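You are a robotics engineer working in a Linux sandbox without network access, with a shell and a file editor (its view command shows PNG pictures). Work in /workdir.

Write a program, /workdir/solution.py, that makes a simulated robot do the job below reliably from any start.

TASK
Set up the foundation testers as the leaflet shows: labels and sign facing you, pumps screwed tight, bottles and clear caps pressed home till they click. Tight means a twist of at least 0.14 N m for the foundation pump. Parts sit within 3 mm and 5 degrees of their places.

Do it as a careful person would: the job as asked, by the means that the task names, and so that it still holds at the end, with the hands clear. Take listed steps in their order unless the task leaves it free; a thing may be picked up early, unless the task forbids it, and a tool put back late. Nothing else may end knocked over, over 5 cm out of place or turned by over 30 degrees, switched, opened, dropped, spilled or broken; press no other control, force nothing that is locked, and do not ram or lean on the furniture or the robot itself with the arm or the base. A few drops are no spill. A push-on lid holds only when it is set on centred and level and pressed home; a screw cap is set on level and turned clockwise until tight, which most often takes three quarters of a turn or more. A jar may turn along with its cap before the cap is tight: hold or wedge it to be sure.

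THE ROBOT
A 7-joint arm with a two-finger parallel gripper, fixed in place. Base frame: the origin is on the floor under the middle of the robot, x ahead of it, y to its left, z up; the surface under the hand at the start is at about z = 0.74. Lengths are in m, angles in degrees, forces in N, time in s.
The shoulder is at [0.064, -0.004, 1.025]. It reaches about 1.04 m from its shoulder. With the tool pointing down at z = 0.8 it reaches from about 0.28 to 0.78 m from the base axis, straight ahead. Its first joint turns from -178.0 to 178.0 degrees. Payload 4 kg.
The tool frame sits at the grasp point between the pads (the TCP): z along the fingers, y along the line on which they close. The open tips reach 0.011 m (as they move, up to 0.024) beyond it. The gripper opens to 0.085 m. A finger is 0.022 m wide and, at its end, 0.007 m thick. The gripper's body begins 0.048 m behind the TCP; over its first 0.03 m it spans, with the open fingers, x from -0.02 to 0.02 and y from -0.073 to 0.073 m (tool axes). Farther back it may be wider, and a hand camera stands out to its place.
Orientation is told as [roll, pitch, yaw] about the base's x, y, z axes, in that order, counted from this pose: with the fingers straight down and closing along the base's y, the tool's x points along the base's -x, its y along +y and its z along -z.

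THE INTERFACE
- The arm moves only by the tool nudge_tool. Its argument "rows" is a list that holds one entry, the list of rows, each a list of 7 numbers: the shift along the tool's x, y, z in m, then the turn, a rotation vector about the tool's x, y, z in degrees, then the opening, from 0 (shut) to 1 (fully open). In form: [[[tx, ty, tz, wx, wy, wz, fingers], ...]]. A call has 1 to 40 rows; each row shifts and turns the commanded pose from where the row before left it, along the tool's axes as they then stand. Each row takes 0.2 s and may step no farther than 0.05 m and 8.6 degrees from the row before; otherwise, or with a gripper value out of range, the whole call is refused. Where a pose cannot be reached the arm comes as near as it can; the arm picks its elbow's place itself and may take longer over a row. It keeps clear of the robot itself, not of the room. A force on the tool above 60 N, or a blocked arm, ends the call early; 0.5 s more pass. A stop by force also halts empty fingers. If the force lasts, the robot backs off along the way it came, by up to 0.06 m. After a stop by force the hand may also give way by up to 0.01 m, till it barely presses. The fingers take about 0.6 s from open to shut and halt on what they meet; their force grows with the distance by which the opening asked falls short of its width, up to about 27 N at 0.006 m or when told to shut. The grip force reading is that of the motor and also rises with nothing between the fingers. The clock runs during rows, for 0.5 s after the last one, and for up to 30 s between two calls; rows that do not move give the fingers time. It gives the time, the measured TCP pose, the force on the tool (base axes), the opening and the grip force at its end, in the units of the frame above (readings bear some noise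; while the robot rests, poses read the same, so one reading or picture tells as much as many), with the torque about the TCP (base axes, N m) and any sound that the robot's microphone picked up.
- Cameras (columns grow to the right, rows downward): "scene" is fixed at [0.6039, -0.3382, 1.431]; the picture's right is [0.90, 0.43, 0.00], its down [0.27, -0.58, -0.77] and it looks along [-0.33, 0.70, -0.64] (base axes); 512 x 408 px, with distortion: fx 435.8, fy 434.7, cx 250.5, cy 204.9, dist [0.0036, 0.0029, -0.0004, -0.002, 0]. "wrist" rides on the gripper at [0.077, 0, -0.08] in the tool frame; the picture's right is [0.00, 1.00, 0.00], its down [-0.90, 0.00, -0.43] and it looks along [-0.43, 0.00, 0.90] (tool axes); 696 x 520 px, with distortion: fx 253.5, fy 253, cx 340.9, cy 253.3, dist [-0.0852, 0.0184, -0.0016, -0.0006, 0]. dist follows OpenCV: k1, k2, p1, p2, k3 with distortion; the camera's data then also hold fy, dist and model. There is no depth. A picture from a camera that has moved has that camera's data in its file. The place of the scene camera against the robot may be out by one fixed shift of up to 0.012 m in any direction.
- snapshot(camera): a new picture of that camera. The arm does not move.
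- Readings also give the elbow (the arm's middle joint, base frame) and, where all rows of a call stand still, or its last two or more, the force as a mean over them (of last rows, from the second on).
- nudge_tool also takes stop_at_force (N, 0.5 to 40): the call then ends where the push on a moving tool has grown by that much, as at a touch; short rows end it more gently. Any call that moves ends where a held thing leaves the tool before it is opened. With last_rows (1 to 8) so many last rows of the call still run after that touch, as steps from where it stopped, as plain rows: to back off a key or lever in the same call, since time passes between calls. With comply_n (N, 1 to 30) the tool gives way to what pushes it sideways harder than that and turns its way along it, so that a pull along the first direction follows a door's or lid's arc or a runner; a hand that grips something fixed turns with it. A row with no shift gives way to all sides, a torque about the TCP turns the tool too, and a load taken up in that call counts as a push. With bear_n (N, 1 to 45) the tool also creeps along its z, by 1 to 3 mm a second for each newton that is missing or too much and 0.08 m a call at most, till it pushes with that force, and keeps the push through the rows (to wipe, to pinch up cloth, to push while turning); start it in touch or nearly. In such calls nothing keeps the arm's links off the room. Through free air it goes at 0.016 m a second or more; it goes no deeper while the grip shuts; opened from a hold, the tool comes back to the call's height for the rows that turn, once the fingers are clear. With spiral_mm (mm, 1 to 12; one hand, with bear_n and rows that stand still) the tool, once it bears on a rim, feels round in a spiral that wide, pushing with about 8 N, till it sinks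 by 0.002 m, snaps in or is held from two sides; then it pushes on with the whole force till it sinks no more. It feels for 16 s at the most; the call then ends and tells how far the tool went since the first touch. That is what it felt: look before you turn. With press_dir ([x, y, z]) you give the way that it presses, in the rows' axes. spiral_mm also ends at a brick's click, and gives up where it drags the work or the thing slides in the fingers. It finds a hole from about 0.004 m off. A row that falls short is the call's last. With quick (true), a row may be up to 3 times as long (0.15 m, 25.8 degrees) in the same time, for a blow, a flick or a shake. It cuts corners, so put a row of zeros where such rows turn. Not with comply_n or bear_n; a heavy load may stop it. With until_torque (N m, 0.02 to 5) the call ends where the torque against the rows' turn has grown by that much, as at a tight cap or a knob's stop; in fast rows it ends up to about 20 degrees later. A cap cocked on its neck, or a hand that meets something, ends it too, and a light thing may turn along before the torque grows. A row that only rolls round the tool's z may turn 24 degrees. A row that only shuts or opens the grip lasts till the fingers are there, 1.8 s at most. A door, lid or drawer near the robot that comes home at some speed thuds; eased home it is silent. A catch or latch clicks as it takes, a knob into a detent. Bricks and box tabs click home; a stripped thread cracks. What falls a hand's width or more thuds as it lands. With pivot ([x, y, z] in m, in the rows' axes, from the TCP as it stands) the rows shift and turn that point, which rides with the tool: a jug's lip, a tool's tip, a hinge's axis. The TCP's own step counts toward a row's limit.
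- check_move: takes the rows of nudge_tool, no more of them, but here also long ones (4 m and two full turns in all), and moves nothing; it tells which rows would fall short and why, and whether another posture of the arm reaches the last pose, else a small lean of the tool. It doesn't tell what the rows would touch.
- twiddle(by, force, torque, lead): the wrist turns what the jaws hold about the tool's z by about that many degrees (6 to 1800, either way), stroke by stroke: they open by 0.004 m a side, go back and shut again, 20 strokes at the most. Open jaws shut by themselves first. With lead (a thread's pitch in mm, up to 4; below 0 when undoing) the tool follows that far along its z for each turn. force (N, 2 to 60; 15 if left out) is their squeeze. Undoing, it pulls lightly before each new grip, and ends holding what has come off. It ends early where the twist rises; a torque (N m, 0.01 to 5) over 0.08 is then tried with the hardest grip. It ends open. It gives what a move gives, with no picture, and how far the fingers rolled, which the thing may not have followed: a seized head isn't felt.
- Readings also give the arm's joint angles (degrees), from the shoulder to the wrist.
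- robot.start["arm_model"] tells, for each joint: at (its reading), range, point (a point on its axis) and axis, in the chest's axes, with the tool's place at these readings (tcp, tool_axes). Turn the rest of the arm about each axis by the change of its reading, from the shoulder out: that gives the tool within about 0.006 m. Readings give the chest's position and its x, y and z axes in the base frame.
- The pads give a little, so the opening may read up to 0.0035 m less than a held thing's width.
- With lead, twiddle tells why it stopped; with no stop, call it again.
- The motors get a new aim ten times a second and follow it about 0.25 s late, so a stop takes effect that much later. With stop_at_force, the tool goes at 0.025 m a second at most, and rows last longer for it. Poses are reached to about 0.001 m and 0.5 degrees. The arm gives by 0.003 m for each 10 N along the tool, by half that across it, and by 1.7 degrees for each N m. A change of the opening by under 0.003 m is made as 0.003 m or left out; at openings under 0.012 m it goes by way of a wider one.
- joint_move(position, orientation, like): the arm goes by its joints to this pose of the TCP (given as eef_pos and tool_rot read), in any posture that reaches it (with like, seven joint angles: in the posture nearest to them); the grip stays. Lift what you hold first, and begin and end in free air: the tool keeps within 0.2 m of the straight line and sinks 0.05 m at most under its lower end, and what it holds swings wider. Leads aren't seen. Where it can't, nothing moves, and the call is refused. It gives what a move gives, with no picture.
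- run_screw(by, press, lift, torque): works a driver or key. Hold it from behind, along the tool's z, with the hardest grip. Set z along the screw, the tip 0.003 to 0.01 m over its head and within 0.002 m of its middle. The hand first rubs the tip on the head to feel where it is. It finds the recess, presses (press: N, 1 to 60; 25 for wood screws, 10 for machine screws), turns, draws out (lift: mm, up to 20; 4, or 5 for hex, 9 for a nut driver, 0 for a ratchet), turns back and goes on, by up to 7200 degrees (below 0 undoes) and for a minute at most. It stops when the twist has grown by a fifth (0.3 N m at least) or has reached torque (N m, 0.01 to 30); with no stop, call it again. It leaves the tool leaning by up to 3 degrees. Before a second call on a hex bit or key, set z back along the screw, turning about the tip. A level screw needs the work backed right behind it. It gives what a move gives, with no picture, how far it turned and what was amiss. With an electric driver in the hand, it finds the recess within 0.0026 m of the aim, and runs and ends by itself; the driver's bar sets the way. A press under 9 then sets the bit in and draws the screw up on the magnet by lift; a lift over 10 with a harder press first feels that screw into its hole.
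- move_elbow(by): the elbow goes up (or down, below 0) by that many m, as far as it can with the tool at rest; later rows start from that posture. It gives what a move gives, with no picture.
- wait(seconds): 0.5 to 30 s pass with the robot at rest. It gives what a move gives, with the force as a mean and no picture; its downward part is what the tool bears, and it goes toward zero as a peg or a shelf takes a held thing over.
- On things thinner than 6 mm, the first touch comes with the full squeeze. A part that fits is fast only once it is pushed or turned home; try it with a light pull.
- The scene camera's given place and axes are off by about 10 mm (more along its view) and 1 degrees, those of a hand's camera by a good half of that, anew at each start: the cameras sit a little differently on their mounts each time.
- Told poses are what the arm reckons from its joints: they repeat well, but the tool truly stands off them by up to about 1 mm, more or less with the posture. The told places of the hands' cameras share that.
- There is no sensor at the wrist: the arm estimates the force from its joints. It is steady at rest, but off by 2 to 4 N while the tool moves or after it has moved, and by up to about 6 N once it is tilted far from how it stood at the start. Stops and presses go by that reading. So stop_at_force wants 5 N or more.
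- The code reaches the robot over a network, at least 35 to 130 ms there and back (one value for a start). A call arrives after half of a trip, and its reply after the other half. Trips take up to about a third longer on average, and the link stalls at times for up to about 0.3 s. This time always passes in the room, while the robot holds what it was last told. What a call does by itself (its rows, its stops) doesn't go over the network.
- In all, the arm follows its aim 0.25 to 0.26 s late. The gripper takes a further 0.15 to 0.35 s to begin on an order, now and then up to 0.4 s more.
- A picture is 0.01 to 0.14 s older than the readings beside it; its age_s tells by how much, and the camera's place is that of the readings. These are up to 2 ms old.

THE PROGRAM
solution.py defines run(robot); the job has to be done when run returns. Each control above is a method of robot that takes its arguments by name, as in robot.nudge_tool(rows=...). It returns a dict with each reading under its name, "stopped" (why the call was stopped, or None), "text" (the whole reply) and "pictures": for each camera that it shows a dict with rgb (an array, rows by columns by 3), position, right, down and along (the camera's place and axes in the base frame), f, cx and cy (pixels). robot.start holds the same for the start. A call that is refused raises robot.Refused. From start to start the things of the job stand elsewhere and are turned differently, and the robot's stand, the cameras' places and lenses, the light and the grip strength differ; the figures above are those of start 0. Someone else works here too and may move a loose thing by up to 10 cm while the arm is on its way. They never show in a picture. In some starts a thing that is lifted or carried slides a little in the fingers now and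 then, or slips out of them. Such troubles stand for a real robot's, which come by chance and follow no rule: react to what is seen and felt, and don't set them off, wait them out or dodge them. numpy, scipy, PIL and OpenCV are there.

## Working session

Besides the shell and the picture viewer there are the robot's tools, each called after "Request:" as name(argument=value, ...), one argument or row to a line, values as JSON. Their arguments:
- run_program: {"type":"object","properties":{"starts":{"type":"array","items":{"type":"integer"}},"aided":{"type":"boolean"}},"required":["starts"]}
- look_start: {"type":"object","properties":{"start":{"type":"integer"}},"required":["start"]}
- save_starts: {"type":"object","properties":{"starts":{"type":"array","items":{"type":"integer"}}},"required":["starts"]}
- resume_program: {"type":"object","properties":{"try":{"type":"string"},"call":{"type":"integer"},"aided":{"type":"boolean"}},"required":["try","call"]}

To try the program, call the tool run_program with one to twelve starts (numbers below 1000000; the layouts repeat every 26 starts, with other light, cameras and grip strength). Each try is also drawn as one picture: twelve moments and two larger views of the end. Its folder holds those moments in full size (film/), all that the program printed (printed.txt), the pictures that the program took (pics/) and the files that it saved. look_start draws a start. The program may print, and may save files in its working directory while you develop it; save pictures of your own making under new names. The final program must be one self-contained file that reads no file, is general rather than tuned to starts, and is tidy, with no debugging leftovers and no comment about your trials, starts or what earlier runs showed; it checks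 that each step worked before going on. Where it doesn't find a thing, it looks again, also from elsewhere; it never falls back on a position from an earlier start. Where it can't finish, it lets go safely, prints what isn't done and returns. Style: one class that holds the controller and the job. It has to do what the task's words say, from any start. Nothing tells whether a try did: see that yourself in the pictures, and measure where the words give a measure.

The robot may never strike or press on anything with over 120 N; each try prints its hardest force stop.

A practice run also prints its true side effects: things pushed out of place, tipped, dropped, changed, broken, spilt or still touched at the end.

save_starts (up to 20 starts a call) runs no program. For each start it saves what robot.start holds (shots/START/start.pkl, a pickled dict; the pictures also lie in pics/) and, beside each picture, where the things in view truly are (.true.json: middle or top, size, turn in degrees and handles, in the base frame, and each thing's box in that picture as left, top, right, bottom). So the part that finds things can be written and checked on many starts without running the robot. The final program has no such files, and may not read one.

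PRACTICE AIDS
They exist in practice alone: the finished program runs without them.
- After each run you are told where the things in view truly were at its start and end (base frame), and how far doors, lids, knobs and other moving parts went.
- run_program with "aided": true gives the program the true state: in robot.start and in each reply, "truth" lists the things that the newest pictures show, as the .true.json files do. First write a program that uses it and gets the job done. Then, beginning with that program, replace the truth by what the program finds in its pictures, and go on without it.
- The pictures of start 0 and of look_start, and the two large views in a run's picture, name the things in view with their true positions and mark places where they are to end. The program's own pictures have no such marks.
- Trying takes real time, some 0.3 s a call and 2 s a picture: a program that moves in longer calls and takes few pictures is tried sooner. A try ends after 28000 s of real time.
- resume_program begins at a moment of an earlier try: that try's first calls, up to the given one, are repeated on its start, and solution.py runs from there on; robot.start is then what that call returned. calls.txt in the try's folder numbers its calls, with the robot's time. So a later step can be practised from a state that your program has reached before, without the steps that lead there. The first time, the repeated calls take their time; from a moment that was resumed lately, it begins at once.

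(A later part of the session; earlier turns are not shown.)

View /workdir/v/m_scene_0.jpg

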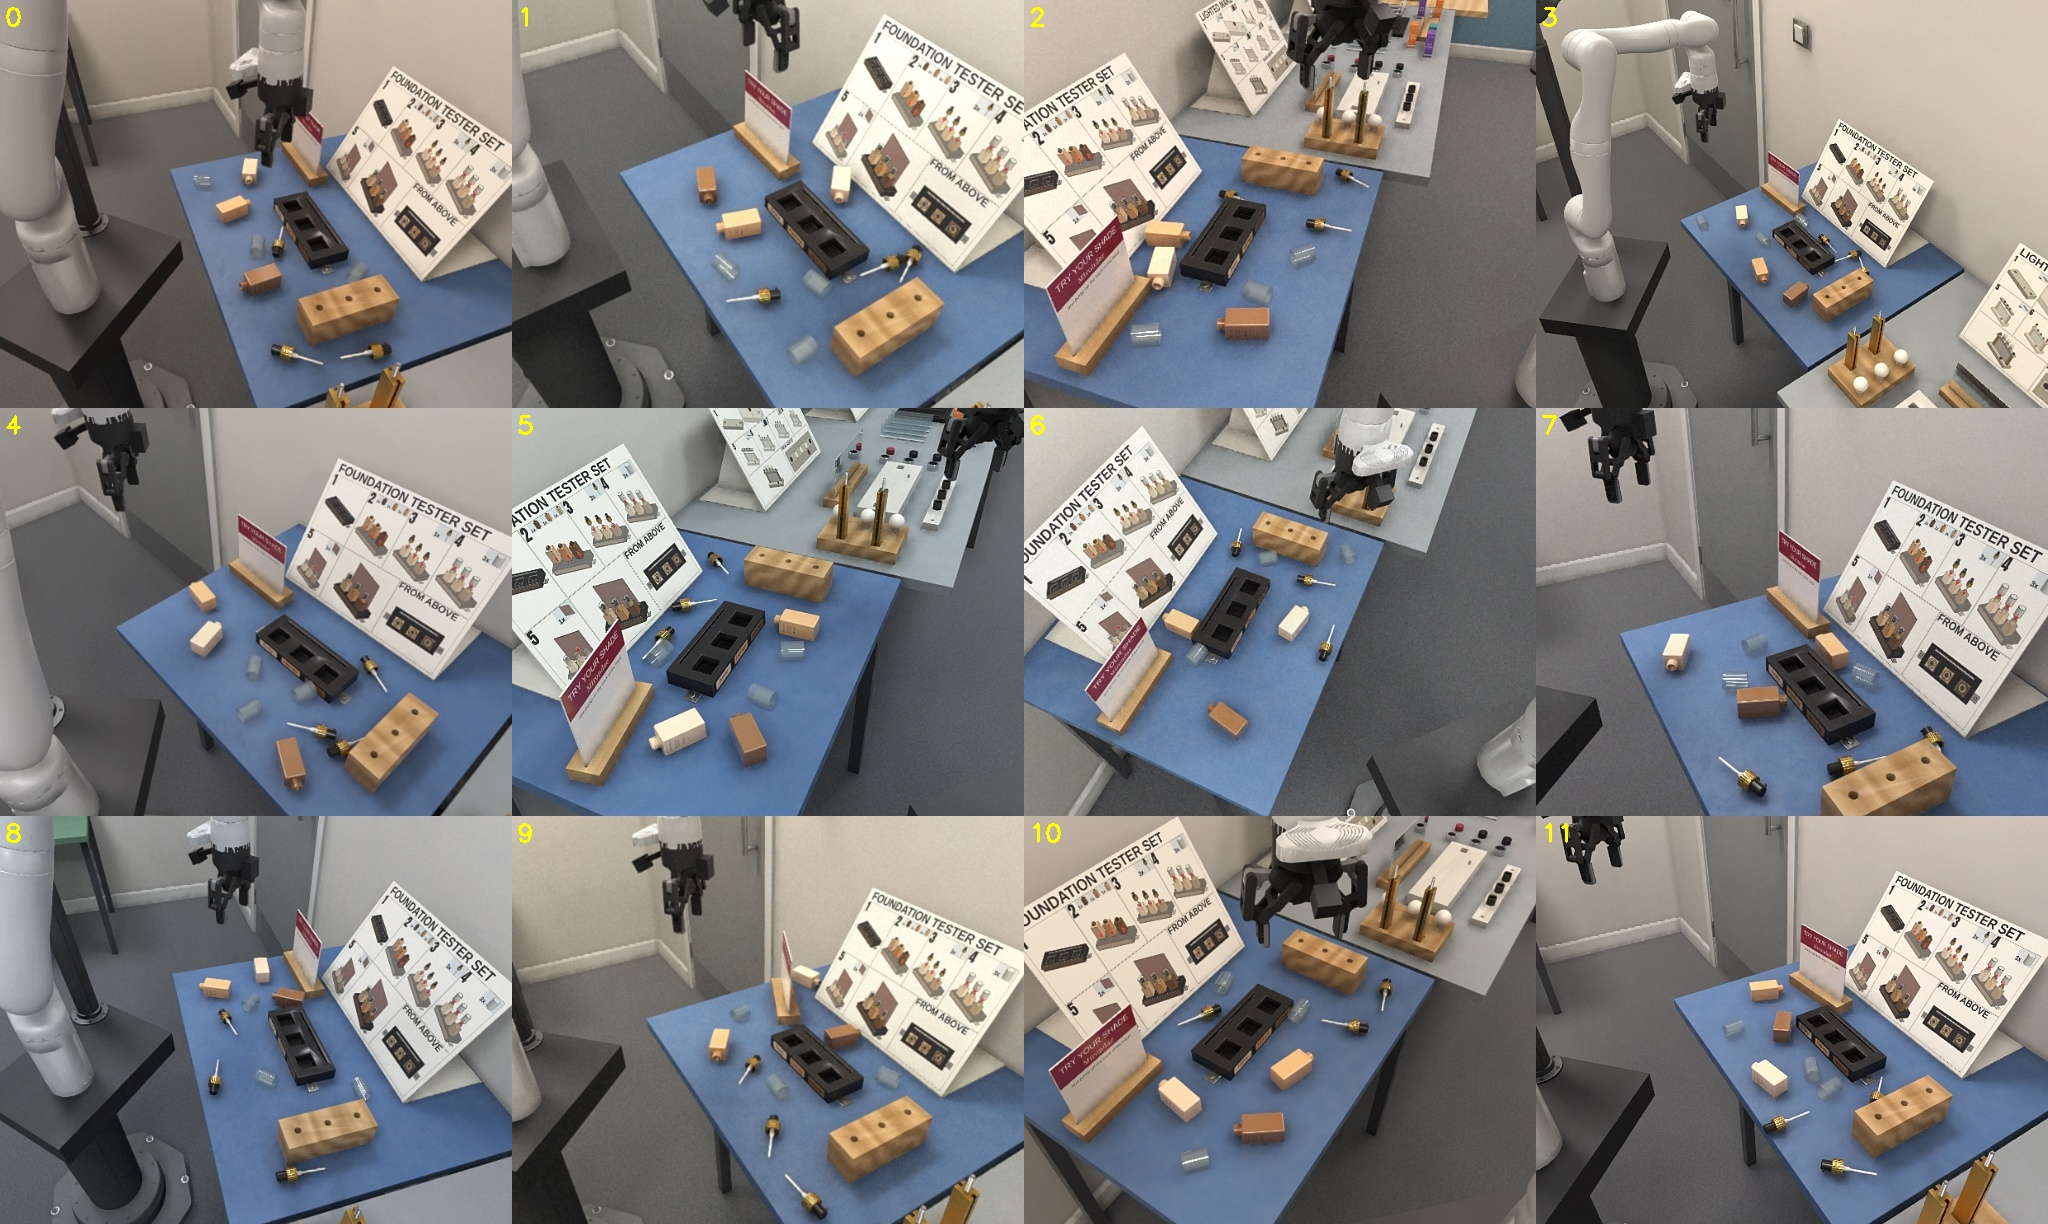

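View /workdir/v/m_scene_12.jpg

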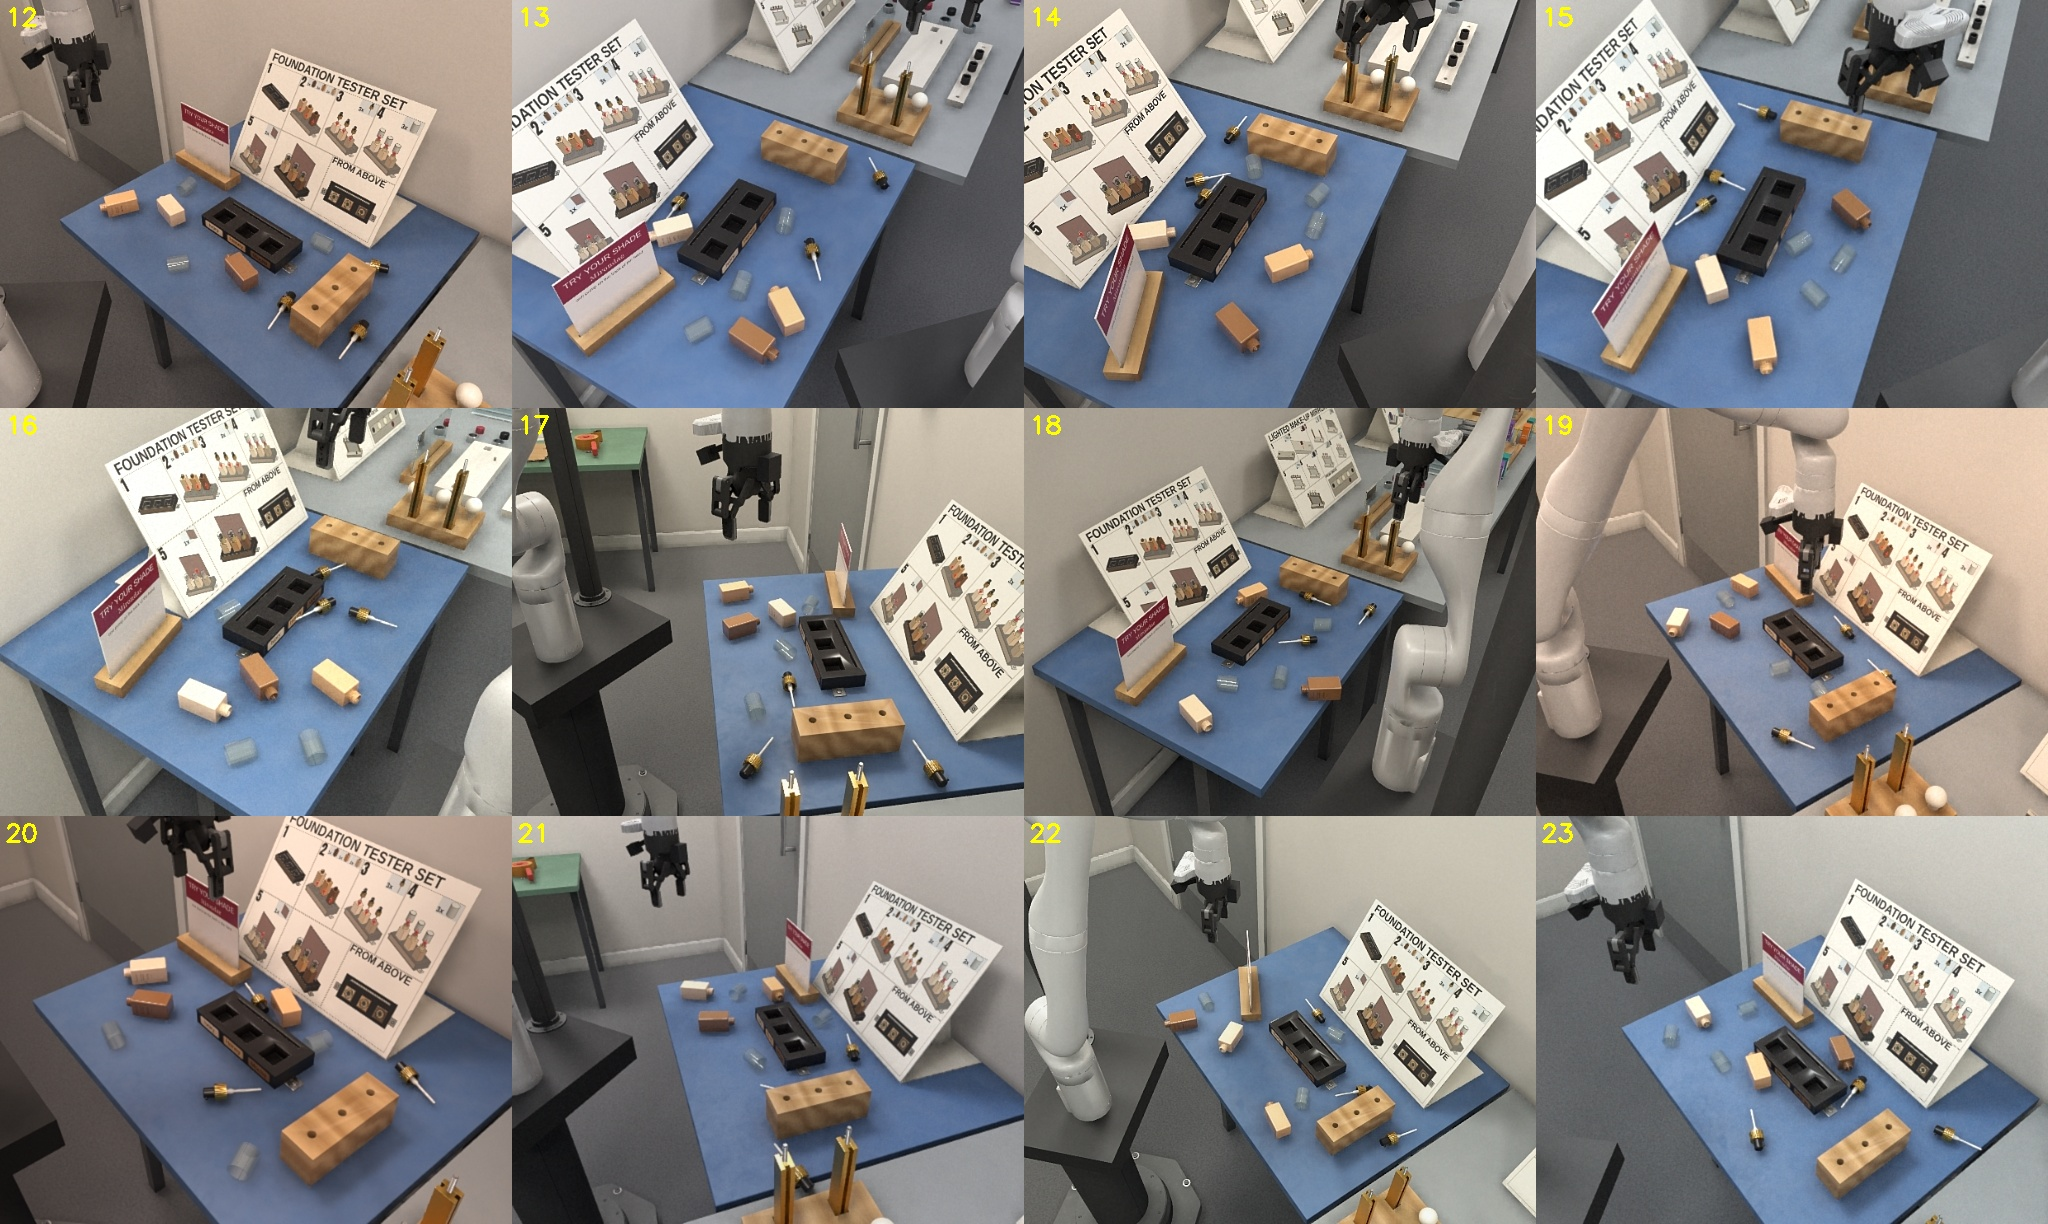

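View /workdir/v/m_wrist_0.jpg

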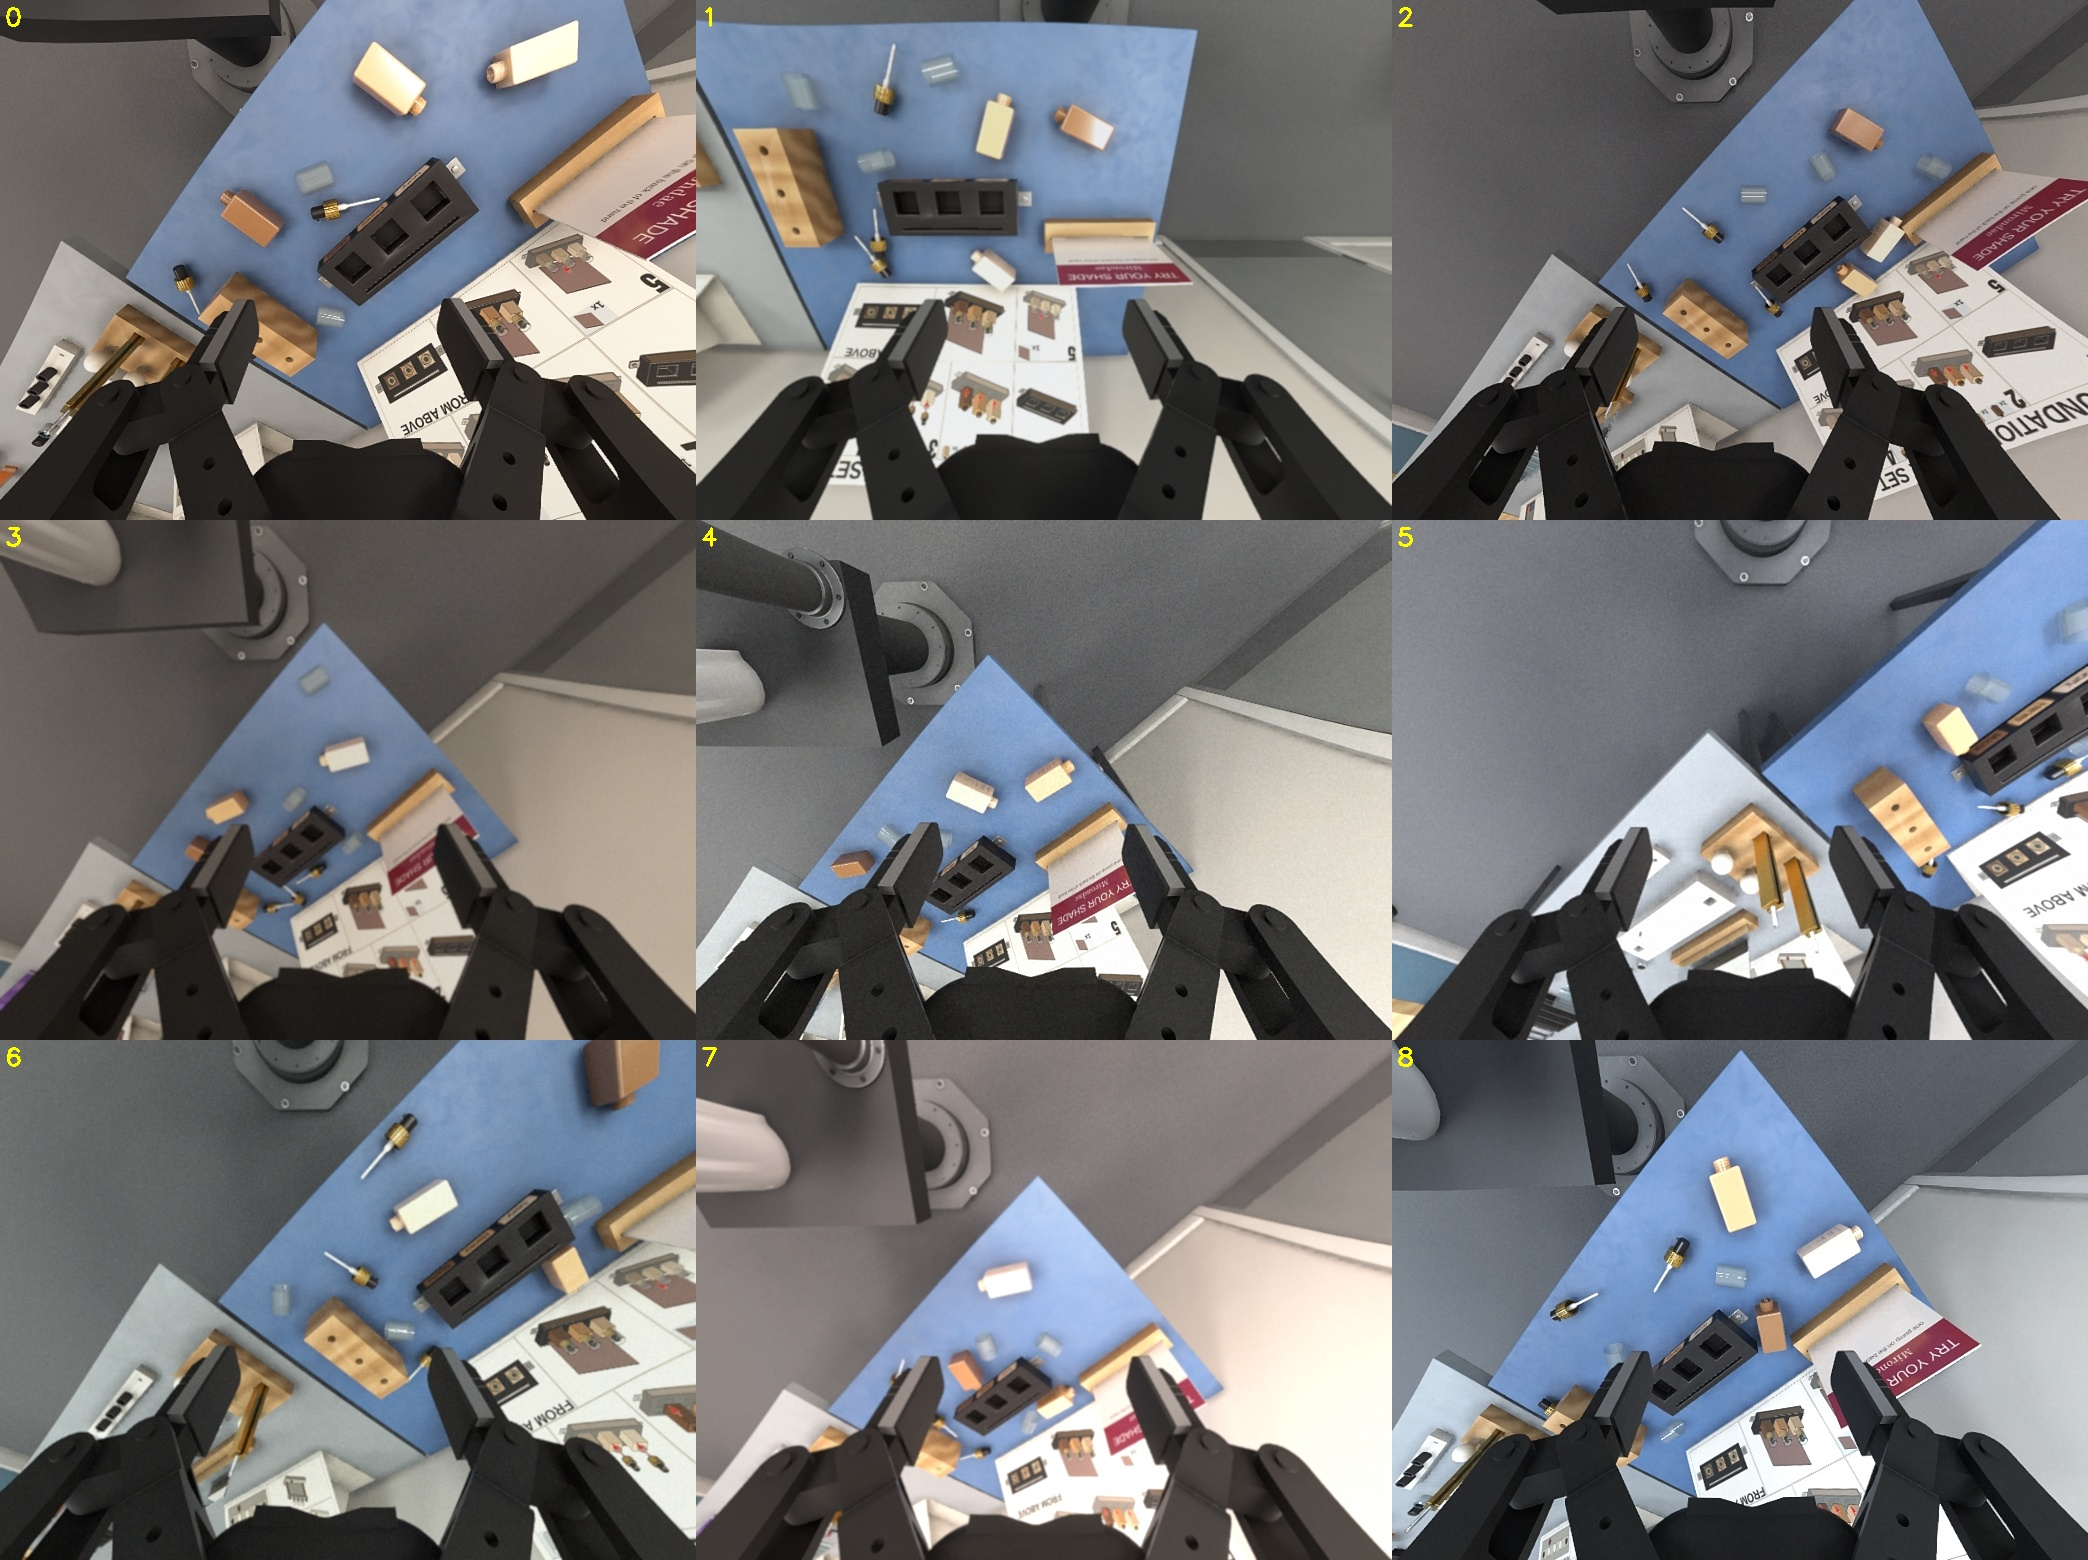

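```bash
cd /workdir && python3 -c "
import pickle,json,numpy as np
for s in range(26):
    T={}
    for c in ('scene','wrist'):
        for t in json.load(open(f'shots/{s}/pics/000_{c}.true.json'))['things']:
            T[(t['name'],tuple(t['centre']))]=t
    r=[t for t in T.values() if t['name']=='pump rack'][0]
    q=[t for t in T.values() if t['name']=='sign rest'][0]
    a=np.radians(r['yaw']); R=np.array([[np.cos(a),np.sin(a)],[-np.sin(a),np.cos(a)]])
    o=np.array(r['centre'][:2])
    f=lambda t:np.round(R@(np.array(t['centre'][:2])-o),3).tolist()
    print(s,r['centre'],r['yaw'],'rest',f(q),q['yaw']-r['yaw'],'robot',np.round(R@(-o),3).tolist(),[ (t['name'][:4],f(t),t['yaw']-r['yaw']) for t in T.values() if t['name'] in ('leaflet','bulb and post rack')], sorted(set(t['tilt'] for t in T.values())))
"
cat > dev.py <<'E'
import numpy as np, cv2, pickle
from scipy.spatial.transform import Rotation as Rot
R0=np.diag([-1.,1,-1])
def Rz(a): return Rot.from_euler('z',a,degrees=True).as_matrix()
def Ry(a): return Rot.from_euler('y',a,degrees=True).as_matrix()
def Rx(a): return Rot.from_euler('x',a,degrees=True).as_matrix()
def toR(rpy): return Rot.from_euler('xyz',rpy,degrees=True).as_matrix()@R0
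def torpy(R): return Rot.from_matrix(R@R0).as_euler('xyz',degrees=True)
class Arm:
    def __init__(s,robot):
        s.r=robot; s.take(robot.start); s.g=1.0; s.n=0
    def take(s,o):
        s.o=o; s.p=np.array(o['eef_pos']); s.R=toR(o['tool_rot']); return o
    def rows(s,p,R,g=None,step=0.04,rs=8.0,p0=None,R0_=None):
        p0=s.p if p0 is None else p0; Ra=s.R if R0_ is None else R0_
        g=s.g if g is None else g
        w=Rot.from_matrix(Ra.T@R).as_rotvec(degrees=True)
        n=int(max(1,np.ceil(np.linalg.norm(p-p0)/step),np.ceil(np.linalg.norm(w)/rs)))
        out=[];Rc=Ra.copy()
        for i in range(n):
            out.append([*(Rc.T@(p-p0)/n),*(w/n),g]); Rc=Rc@Rot.from_rotvec(w/n,degrees=True).as_matrix()
        return [[float(x) for x in r] for r in out]
    def go(s,p,R=None,g=None,step=0.04,rs=8.0,**k):
        p=np.array(p,float); R=s.R if R is None else R
        if g is not None: s.g=g
        rows=s.rows(p,R,None,step,rs)
        for i in range(0,len(rows),40):
            o=s.take(s.r.nudge_tool(rows=[rows[i:i+40]],**k))
        print('go',np.round(p,4),'err',np.round((s.p-p)*1000,1),np.round(Rot.from_matrix(s.R@R.T).as_rotvec(degrees=True),1),'F',o['contact_force'],'w',o['width'],o['stopped'],o['joint angles'],'t',o['t'])
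        return o
    def snap(s,name,cam='wrist'):
        o=s.r.snapshot(camera=cam); P=o['pictures'][cam]
        pickle.dump(dict(pic=P,p=s.p,R=s.R,truth=o.get('truth')),open(name+'.pkl','wb'))
        cv2.imwrite(name+'.png',P['rgb'][:,:,::-1]); return P
E
cat > explore1.py <<'E'
def run(robot):
    a=Arm(robot)
    for t in robot.start['truth']: print(t)
    T={t['name']:t for t in robot.start['truth']}
    rack=T['pump rack']; yaw=rack['yaw']+90
    S=Rz(yaw); O=np.array(rack['centre']); O[2]=0.74
    W=lambda x,y,z:O+S@np.array([x,y,z])
    o=a.go(W(-0.05,0.2,0.30),S@R0); print(o['text'],list(o['pictures']))
    a.snap('over')
    o=a.go(W(0.0,0.2,0.30),S@Ry(-30)@R0); a.snap('leaf0')
    o=a.go(W(0.12,0.2,0.22),S@Ry(-30)@R0); a.snap('leaf1')
    o=a.go(W(0.12,0.1,0.22),S@Ry(-30)@R0); a.snap('leaf2')
    o=a.go(W(0.12,0.3,0.22),S@Ry(-30)@R0); a.snap('leaf3')
    o=a.go(W(0.05,0.2,0.12),S@R0); a.snap('tray0')
    o=a.go(W(0.05,0.2,0.07),S@R0); a.snap('tray1')
    o=a.go(W(0.0,0.2,0.09),S@Ry(-30)@R0); a.snap('tray2')
    o=a.go(W(0.0,0.2,0.2),S@R0)
    for i,t in enumerate(robot.start['truth']):
        if any(k in t['name'] for k in ('honey','pump','cap')):
            c=np.array(t['centre'])
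            if (S.T@(c-O))[0]>0.05: continue
            a.go(c+[0,0,0.15],S@R0)
            a.go(c+S@[0.02,0,0.05 if 'rack' in t['name'] else 0.07],S@R0); a.snap('n%d'%i)
            a.go(c+[0,0,0.15],S@R0)
E
cat dev.py explore1.py > solution.py
```

```text
0 [0.552, 0.17, 0.771] -45.0 rest [-0.475, 0.134] 0.0 robot [-0.27, -0.511] [('leaf', [-0.235, 0.283], 0.0)] [0, 1, 90]Traceback (most recent call last):
  File "<string>", line 8, in <module>
    r=[t for t in T.values() if t['name']=='pump rack'][0]
      ~~~~~~~~~~~~~~~~~~~~~~~~~~~~~~~~~~~~~~~~~~~~~~~~~^^^
IndexError: list index out of range
```

Request:
run_program(
  starts=[0],
  aided=true,
)

```text
start 0: the program ran to its end; ended at 48 s after 45 calls; force stops 0; side effects: none; picture: runs/004_start0/film.png
truly, at the start (base frame, m): tester sign middle [0.312, 0.602, 0.824], turned -45.0 degrees; square ivory bottle middle [0.203, 0.49, 0.758], turned -69.0 degrees; foundation pump middle [0.501, 0.054, 0.753], turned -84.0 degrees; clear pump cap middle [0.331, 0.258, 0.756], turned 110.0 degrees; square honey bottle middle [0.232, 0.346, 0.758], turned 57.0 degrees; foundation pump middle [0.367, 0.296, 0.753], turned 13.0 degrees; clear pump cap middle [0.108, 0.41, 0.756], turned -159.0 degrees; square mocha bottle middle [0.376, 0.172, 0.758], turned -132.0 degrees; foundation pump middle [0.605, 0.109, 0.753], turned -54.0 degrees; clear pump cap middle [0.545, 0.274, 0.756], turned -104.0 degrees; pump rack middle [0.552, 0.17, 0.771], turned -45.0 degrees; leaflet middle [0.586, 0.536, 0.873], turned -45.0 degrees; sign rest middle [0.311, 0.601, 0.753], turned -45.0 degrees; grooved post middle [0.646, -0.001, 0.834], turned -45.0 degrees
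truly, at the end (base frame, m): tester sign middle [0.312, 0.602, 0.824], turned -45.0 degrees; square ivory bottle middle [0.203, 0.49, 0.758], turned -69.0 degrees; foundation pump middle [0.501, 0.054, 0.753], turned -84.0 degrees; clear pump cap middle [0.331, 0.258, 0.756], turned 110.0 degrees; square honey bottle middle [0.232, 0.346, 0.758], turned 57.0 degrees; foundation pump middle [0.367, 0.296, 0.753], turned 13.0 degrees; clear pump cap middle [0.108, 0.41, 0.756], turned -159.0 degrees; square mocha bottle middle [0.376, 0.172, 0.758], turned -132.0 degrees; foundation pump middle [0.605, 0.109, 0.753], turned -54.0 degrees; clear pump cap middle [0.545, 0.274, 0.756], turned -104.0 degrees; pump rack middle [0.552, 0.17, 0.771], turned -45.0 degrees; grooved post middle [0.646, -0.001, 0.834], turned -45.0 degrees; grooved post middle [0.589, -0.057, 0.834], turned -45.0 degrees; globe bulb middle [0.711, -0.029, 0.782], turned -45.0 degrees; bulb and post rack middle [0.643, -0.054, 0.755], turned -45.0 degrees; globe bulb middle [0.664, -0.076, 0.782], turned -45.0 degrees
0.2721 0.826 ] err [ 0.3 -0.5 -0.2] [-0.   0.3  0.3] F [0.1, 0.3, 0.2] w 0.0852 None [91.4, 60.7, 85.9, 115.6, 115.6, -74.7, 64.8] t 24.4
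go [0.331 0.258 0.906] err [-0.6  0.7  0.2] [-0.  -0.3 -0.1] F [-0.3, 0.2, -1.3] w 0.0852 None [97.1, 52.9, 96.0, 113.8, 126.4, -80.0, 60.4] t 25.6
go [0.232 0.346 0.908] err [-0.1  0.3 -0.1] [ 0.  -0.1  0.2] F [0.1, 1.0, -1.2] w 0.0852 None [115.3, 57.4, 98.9, 111.4, 123.4, -85.6, 42.7] t 27.1
go [0.2461 0.3601 0.828 ] err [ 0.6 -0.2  0.2] [-0.1  0.1 -0.2] F [0.4, 0.7, 0.8] w 0.0852 None [110.2, 64.8, 89.7, 113.4, 113.3, -80.2, 45.9] t 28.2
go [0.232 0.346 0.908] err [-0.3 -0.4  0.6] [ 0.1 -0.  -0.2] F [0.0, 1.3, -0.3] w 0.0852 None [115.3, 57.1, 98.9, 111.5, 123.5, -85.5, 42.4] t 29.5
go [0.367 0.296 0.903] err [ 0.4  0.3 -1.2] [0.1 0.2 0.3] F [-0.3, 0.7, 0.3] w 0.0852 None [91.6, 56.2, 91.5, 104.4, 123.2, -83.5, 56.6] t 31.0
go [0.3811 0.3101 0.823 ] err [-0.5  0.7  0.1] [0.1 0.1 0.3] F [0.4, 0.2, 0.1] w 0.0852 None [88.1, 63.3, 83.3, 105.8, 114.5, -77.2, 58.5] t 32.3
go [0.367 0.296 0.903] err [-0.7  0.2  0.6] [ 0.1 -0.  -0.2] F [-0.1, 0.8, 0.8] w 0.0852 None [92.0, 55.7, 91.4, 104.6, 123.6, -82.9, 55.8] t 33.5
go [0.108 0.41  0.906] err [ 0.9  0.8 -1.3] [-0.4 -0.4 -0.2] F [0.4, -1.2, -1.1] w 0.0852 None [131.9, 62.5, 100.1, 106.4, 119.7, -91.0, 22.0] t 35.6
go [0.1221 0.4241 0.826 ] err [ 0.2 -0.  -0.4] [-0.1  0.3  0.1] F [-0.5, 0.1, 1.1] w 0.0852 None [127.5, 69.2, 91.9, 109.0, 110.3, -85.3, 26.1] t 36.8
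go [0.108 0.41  0.906] err [-0.2 -0.6  1.5] [0.1 0.1 0.2] F [0.1, 0.3, 0.0] w 0.0852 None [132.1, 61.8, 100.3, 106.9, 119.7, -90.8, 22.7] t 38.0
go [0.605 0.109 0.903] err [-1.2 -1.6 -0.9] [ 0.4  0.1 -0.2] F [-0.6, 0.4, -0.2] w 0.0852 None [44.8, 58.9, 77.7, 77.1, 122.7, -86.6, 72.5] t 41.7
go [0.6191 0.1231 0.823 ] err [-0.   0.5 -0.4] [-0.2 -0.1  0.1] F [-0.1, 1.7, -0.6] w 0.0852 None [44.6, 66.1, 73.7, 77.7, 117.3, -80.3, 72.5] t 43.0
go [0.605 0.109 0.903] err [-0.6  0.3  0.7] [-0.2 -0.2  0.2] F [0.0, 0.4, -0.1] w 0.0852 None [45.4, 59.2, 78.4, 76.9, 122.7, -86.8, 72.6] t 44.3
go [0.552 0.17  0.921] err [ 0.1 -0.1 -0.1] [ 0.1  0.1 -0.4] F [0.9, -0.2, -0.3] w 0.0852 None [56.7, 56.4, 81.8, 83.4, 124.3, -87.1, 67.9] t 45.4
go [0.5661 0.1841 0.821 ] err [ 0.6 -0.  -0.2] [-0.1 -0.1  0.3] F [-0.8, -0.6, 0.0] w 0.0852 None [55.5, 65.0, 75.7, 86.0, 116.4, -78.7, 70.0] t 46.8
go [0.552 0.17  0.921] err [-0.1 -0.1  0.8] [-0.1 -0.1 -0.2] F [0.6, 0.0, 0.5] w 0.0852 None [56.9, 56.2, 81.8, 83.5, 124.6, -86.8, 67.8] t 48.1
```

```bash
cd /workdir && ls runs/004_start0 runs/004_start0/*/ | head -80; head -c 6000 runs/004_start0/printed.txt | tail -c 3800; head -5 runs/004_start0/calls.txt | cut -c1-300
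```

```text
runs/004_start0:
calls.txt
film
film.png
leaf0.pkl
leaf0.png
leaf1.pkl
leaf1.png
leaf2.pkl
leaf2.png
leaf3.pkl
leaf3.png
n10.pkl
n10.png
n2.pkl
n2.png
n3.pkl
n3.png
n4.pkl
n4.png
n5.pkl
n5.png
n6.pkl
n6.png
n8.pkl
n8.png
over.pkl
over.png
pics
printed.txt
solution.py
tray0.pkl
tray0.png
tray1.pkl
tray1.png
tray2.pkl
tray2.png

runs/004_start0/film/:
00_0s.png
01_6s.png
02_13s.png
03_13s.png
04_18s.png
05_24s.png
06_29s.png
07_36s.png
08_42s.png
09_42s.png
10_47s.png
11_48s.png

runs/004_start0/pics/:
000_scene.json
000_scene.png
000_wrist.json
000_wrist.png
002_wrist.json
002_wrist.png
004_wrist.json
004_wrist.png
006_wrist.json
006_wrist.png
009_wrist.json
009_wrist.png
011_wrist.json
011_wrist.png
013_wrist.json
013_wrist.png
015_wrist.json
015_wrist.png
018_wrist.json
018_wrist.png
023_wrist.json
023_wrist.png
028_wrist.json
028_wrist.png
032_wrist.json
032_wrist.png
037_wrist.json
, 0.276, 1.0396]
tool_rot: [-0.2, 0.0, 45.0]
contact_force: [-1.1, 0.5, 0.4]
wrist_torque: [0.21, -0.29, 0.06]
width: 0.0852
gripper_force: 0.2
joint angles: [20.2, 18.3, -28.8, 88.1, 9.2, 75.9, 175.0]
elbow: [0.1839, 0.0388, 1.425]
joints allow a turn about the tool's z of: [360.0, 0.0]
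chest position: [0.0001, -0.0, 1.0249]
chest axes: [[1.0, 0.0, 0.0], [0.0, 1.0, 0.0], [0.0, 0.0, 1.0]] []
go [0.4106 0.3114 1.04  ] err [ 0.2 -0.2  0.2] [ 0.2  0.2 -0.1] F [0.9, 1.5, -1.2] w 0.0852 None [-7.0, 8.6, -52.1, 110.1, 10.0, 34.9, 175.1] t 3.5
go [0.4954 0.3963 0.96  ] err [-0.6  1.  -0.5] [ 0.2  0.2 -0. ] F [0.4, 1.2, -0.1] w 0.0852 None [17.1, 29.4, -35.3, 99.0, 33.9, 29.4, 154.6] t 4.9
go [0.5661 0.3256 0.96  ] err [0.4 0.4 1.4] [-0.2 -0.2  0.1] F [-0.3, 1.4, -0.8] w 0.0852 None [-3.0, 36.1, -50.2, 95.2, 40.3, 34.2, 162.6] t 6.1
go [0.4247 0.467  0.96  ] err [-0.3 -0.4 -0.4] [-0.3 -0.3 -0.1] F [0.9, 1.1, -1.1] w 0.0852 None [28.8, 30.8, -38.6, 98.1, 48.2, 35.4, 131.6] t 7.8
go [0.4459 0.3468 0.86  ] err [-0.7  0.4 -1.1] [0.5 0.4 0.1] F [0.9, 1.5, 0.2] w 0.0852 None [16.9, 47.2, -44.5, 86.0, 35.1, 61.4, 155.9] t 9.2
go [0.4459 0.3468 0.81  ] err [ 0.6 -0.2  0.7] [-0.1 -0.1 -0. ] F [0.4, -0.5, 0.8] w 0.0852 None [18.5, 50.9, -41.6, 88.4, 38.6, 55.8, 153.2] t 10.2
go [0.4106 0.3114 0.83  ] err [-0.3 -0.1 -0.2] [-0.3  0.2  0.3] F [-0.2, 0.9, -1.5] w 0.0852 None [59.5, 30.6, 26.4, 130.9, 60.0, -18.1, 122.4] t 12.7
go [0.4106 0.3114 0.94  ] err [ 0.1 -0.2 -0.5] [-0.  -0.4 -0.2] F [0.3, 0.6, 0.7] w 0.0852 None [86.0, 54.7, 90.3, 93.2, 125.3, -88.0, 51.6] t 16.6
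go [0.501 0.054 0.903] err [-0.5 -0.6 -0.5] [ 0.1  0.3 -0. ] F [1.6, 0.1, 0.5] w 0.0852 None [52.1, 51.4, 83.2, 100.9, 127.6, -78.3, 87.2] t 18.5
go [0.5151 0.0681 0.823 ] err [ 0.2  0.2 -0.6] [-0.1  0.2 -0.1] F [-0.3, 0.6, 0.2] w 0.0852 None [50.2, 59.2, 76.3, 102.7, 118.8, -72.0, 88.9] t 19.8
go [0.501 0.054 0.903] err [-0.7  0.3  1.2] [ 0.1 -0.4 -0.1] F [1.1, 0.4, 0.6] w 0.0852 None [52.8, 51.2, 83.8, 101.4, 127.4, -77.8, 87.3] t 21.2
go [0.331 0.258 0.906] err [-0.8 -0.5 -0.4] [-0.1 -0.1 -0.2] F [0.7, -0.3, 1.1] w 0.0852 None [96.9, 53.1, 96.0, 113.9, 126.3, -80.3, 60.7] t 23.2
go [0.3451 0.2721 0.826 ] err [ 0.3 -0.5 -0.2] [-0.   0.3  0.3] F [0.1, 0.3, 0.2] w 0.0852 None [91.4, 60.7, 85.9, 115.6, 115.6, -74.7, 64.8] t 24.4
go [0.331 0.258 0.906] err [-0.6  0.7  0.2] [-0.  -0.3 -0.1] F [-0.3, 0.2, -1.3] w 0.0852 None [97.1, 52.9, 96.0, 113.8, 126.4, -80.0, 60.4] t 25.6
go [0.232 0.346 0.908] err [-0.1  0.3 -0.1] [ 0.  -0.1  0.2] F [0.1, 1.0, -1.2] w 0.0852 None [115.3, 57.4, 98.9, 111.4, 123.4, -85.6, 42.7] t 27.1
go [0.2461 0.3601 0.828 ] err [ 0.6 -0.2  0.2] [-0.1  0.1 -0.2] F [0.4, 0.7, 0.8] w 0.0852 None [110.2, 64.8, 89.7, 113.4, 113.3, -80.2, 45.9] t 28.2
go [0.232 0.346 0.908] err [-0.3 -0.4  0.6] [ 0.1 -0.  -0.2] F [0.0, 1.3, -0.3] w 0.0852 None [115.3, 57.1, 98.9, 111.5, 123.5, -85.5, 42.4] t 29.5
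go [0.367 0.296 0.903] err [ 0.4  0.3 -1.2] [0.1 0.2 0.3] F [-0.3, 0.7, 0.3] w 0.0852 None [91.6, 56.2, 91.5, 104.4, 123.2, -83.5, 56.6] t 31.0
go [0.3811 0.3101 0.823 ] err [-0.5  0.7  0.1] [0.1 0.1 0.3] F [0.4, 0.2, 0.1] w 0.0852 None [88.1, 63.3, 83.3, 105.8, 114.5, -77.2, 58.5] t 32.3
go [0.367 0.296 0.903] err [-0.7  0.2  0.6] [ 0.1 -0.  -0.2] F [-0.1, 0.8, 0.8] w 0.0852 None [92.0, 55.7, 91.4, 104.6, 123.6, -82.9, 55.8] t 33.5
go [0.108 0.41  0.906] err [ 0.9  0.8 -1.3] [-0.4 -0.4 -0.2] F [0.4, -1.2, -1.1] w 0.0852 None [131.9, 62.5, 100.1, 106.4, 119.7, -91.0, 22.0] t 35.6
go [0.1221 0.4241 0.826 ] err [ 0.2 -0.  -0.4] [-0.1  0.3  0.1] F [-0.5, 0.1, 1.1] w 0.0852 None [127.5, 69.2, 91.9, 109.0, 110.3, -85.3, 26.1] t 36.8
go [0.108 0.41  0.906] err [-0.2 -0.6  1.5] [0.1 0.1 0.2] F [0.1, 0.3, 0.0] w 0.0852 None [132.1, 61.8, 100.3, 106.9, 119.7, -90.8, 22.7] t 38.0
go [0.601 2.0 s nudge_tool
2 2.0 s snapshot
3 3.5 s nudge_tool
4 3.5 s snapshot
5 4.9 s nudge_tool
```

View /workdir/runs/004_start0/film.png

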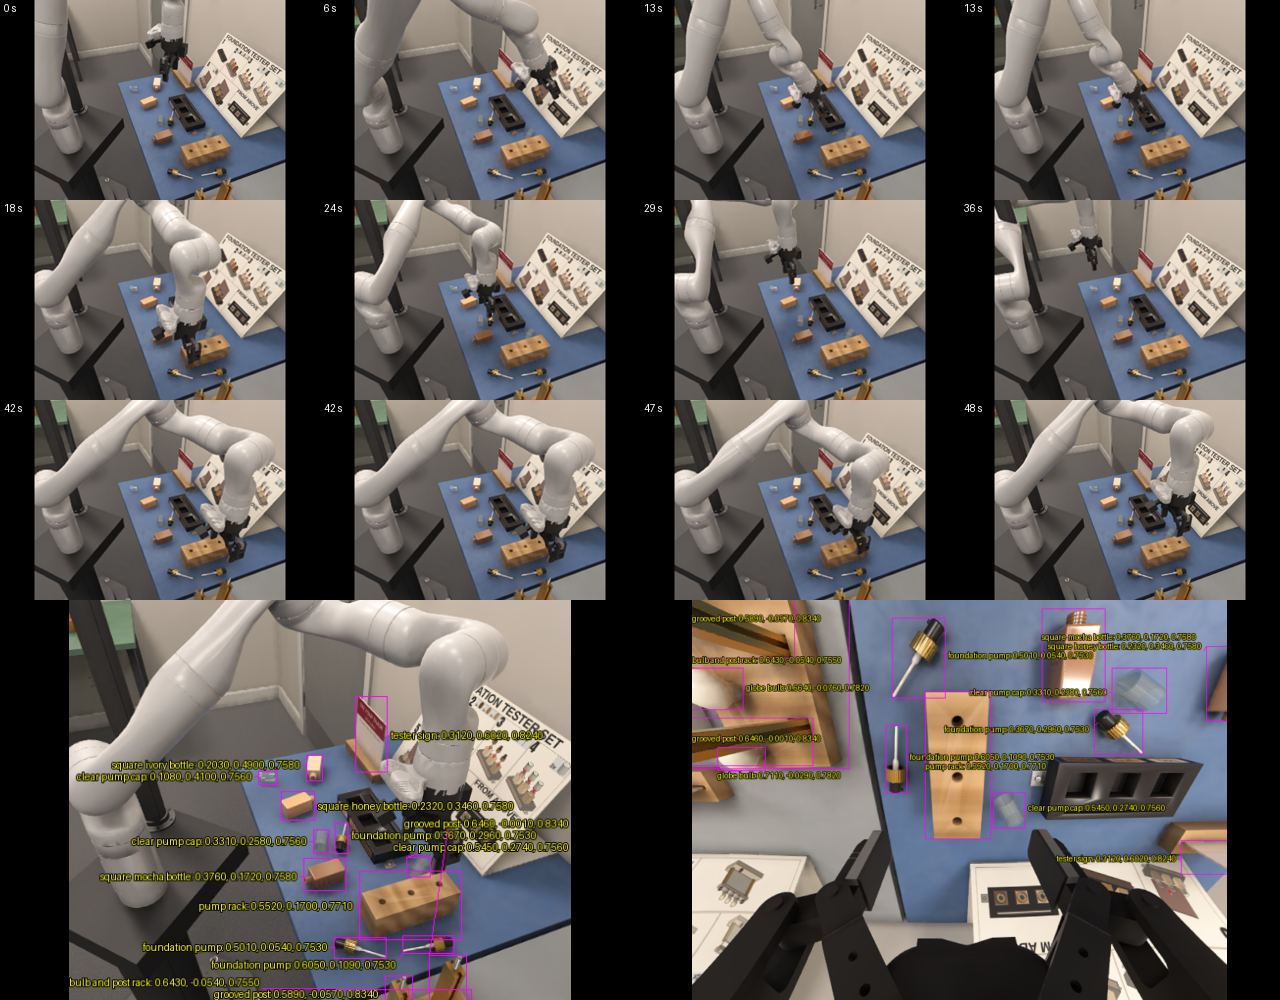

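```bash
cd /workdir && python3 -c "
import cv2,numpy as np
d='runs/004_start0/'
L=[cv2.rotate(cv2.imread(d+n+'.png')[:400],cv2.ROTATE_180) for n in ('leaf3','leaf2','leaf1','leaf0')]
cv2.imwrite('v/a.png',np.vstack([np.hstack(L[:2]),np.hstack(L[2:])]))
L=[cv2.rotate(cv2.imread(d+n+'.png')[:400],cv2.ROTATE_180) for n in ('over','tray0','tray1','tray2')]
cv2.imwrite('v/b.png',np.vstack([np.hstack(L[:2]),np.hstack(L[2:])]))
"
```

```text
(no output)
```

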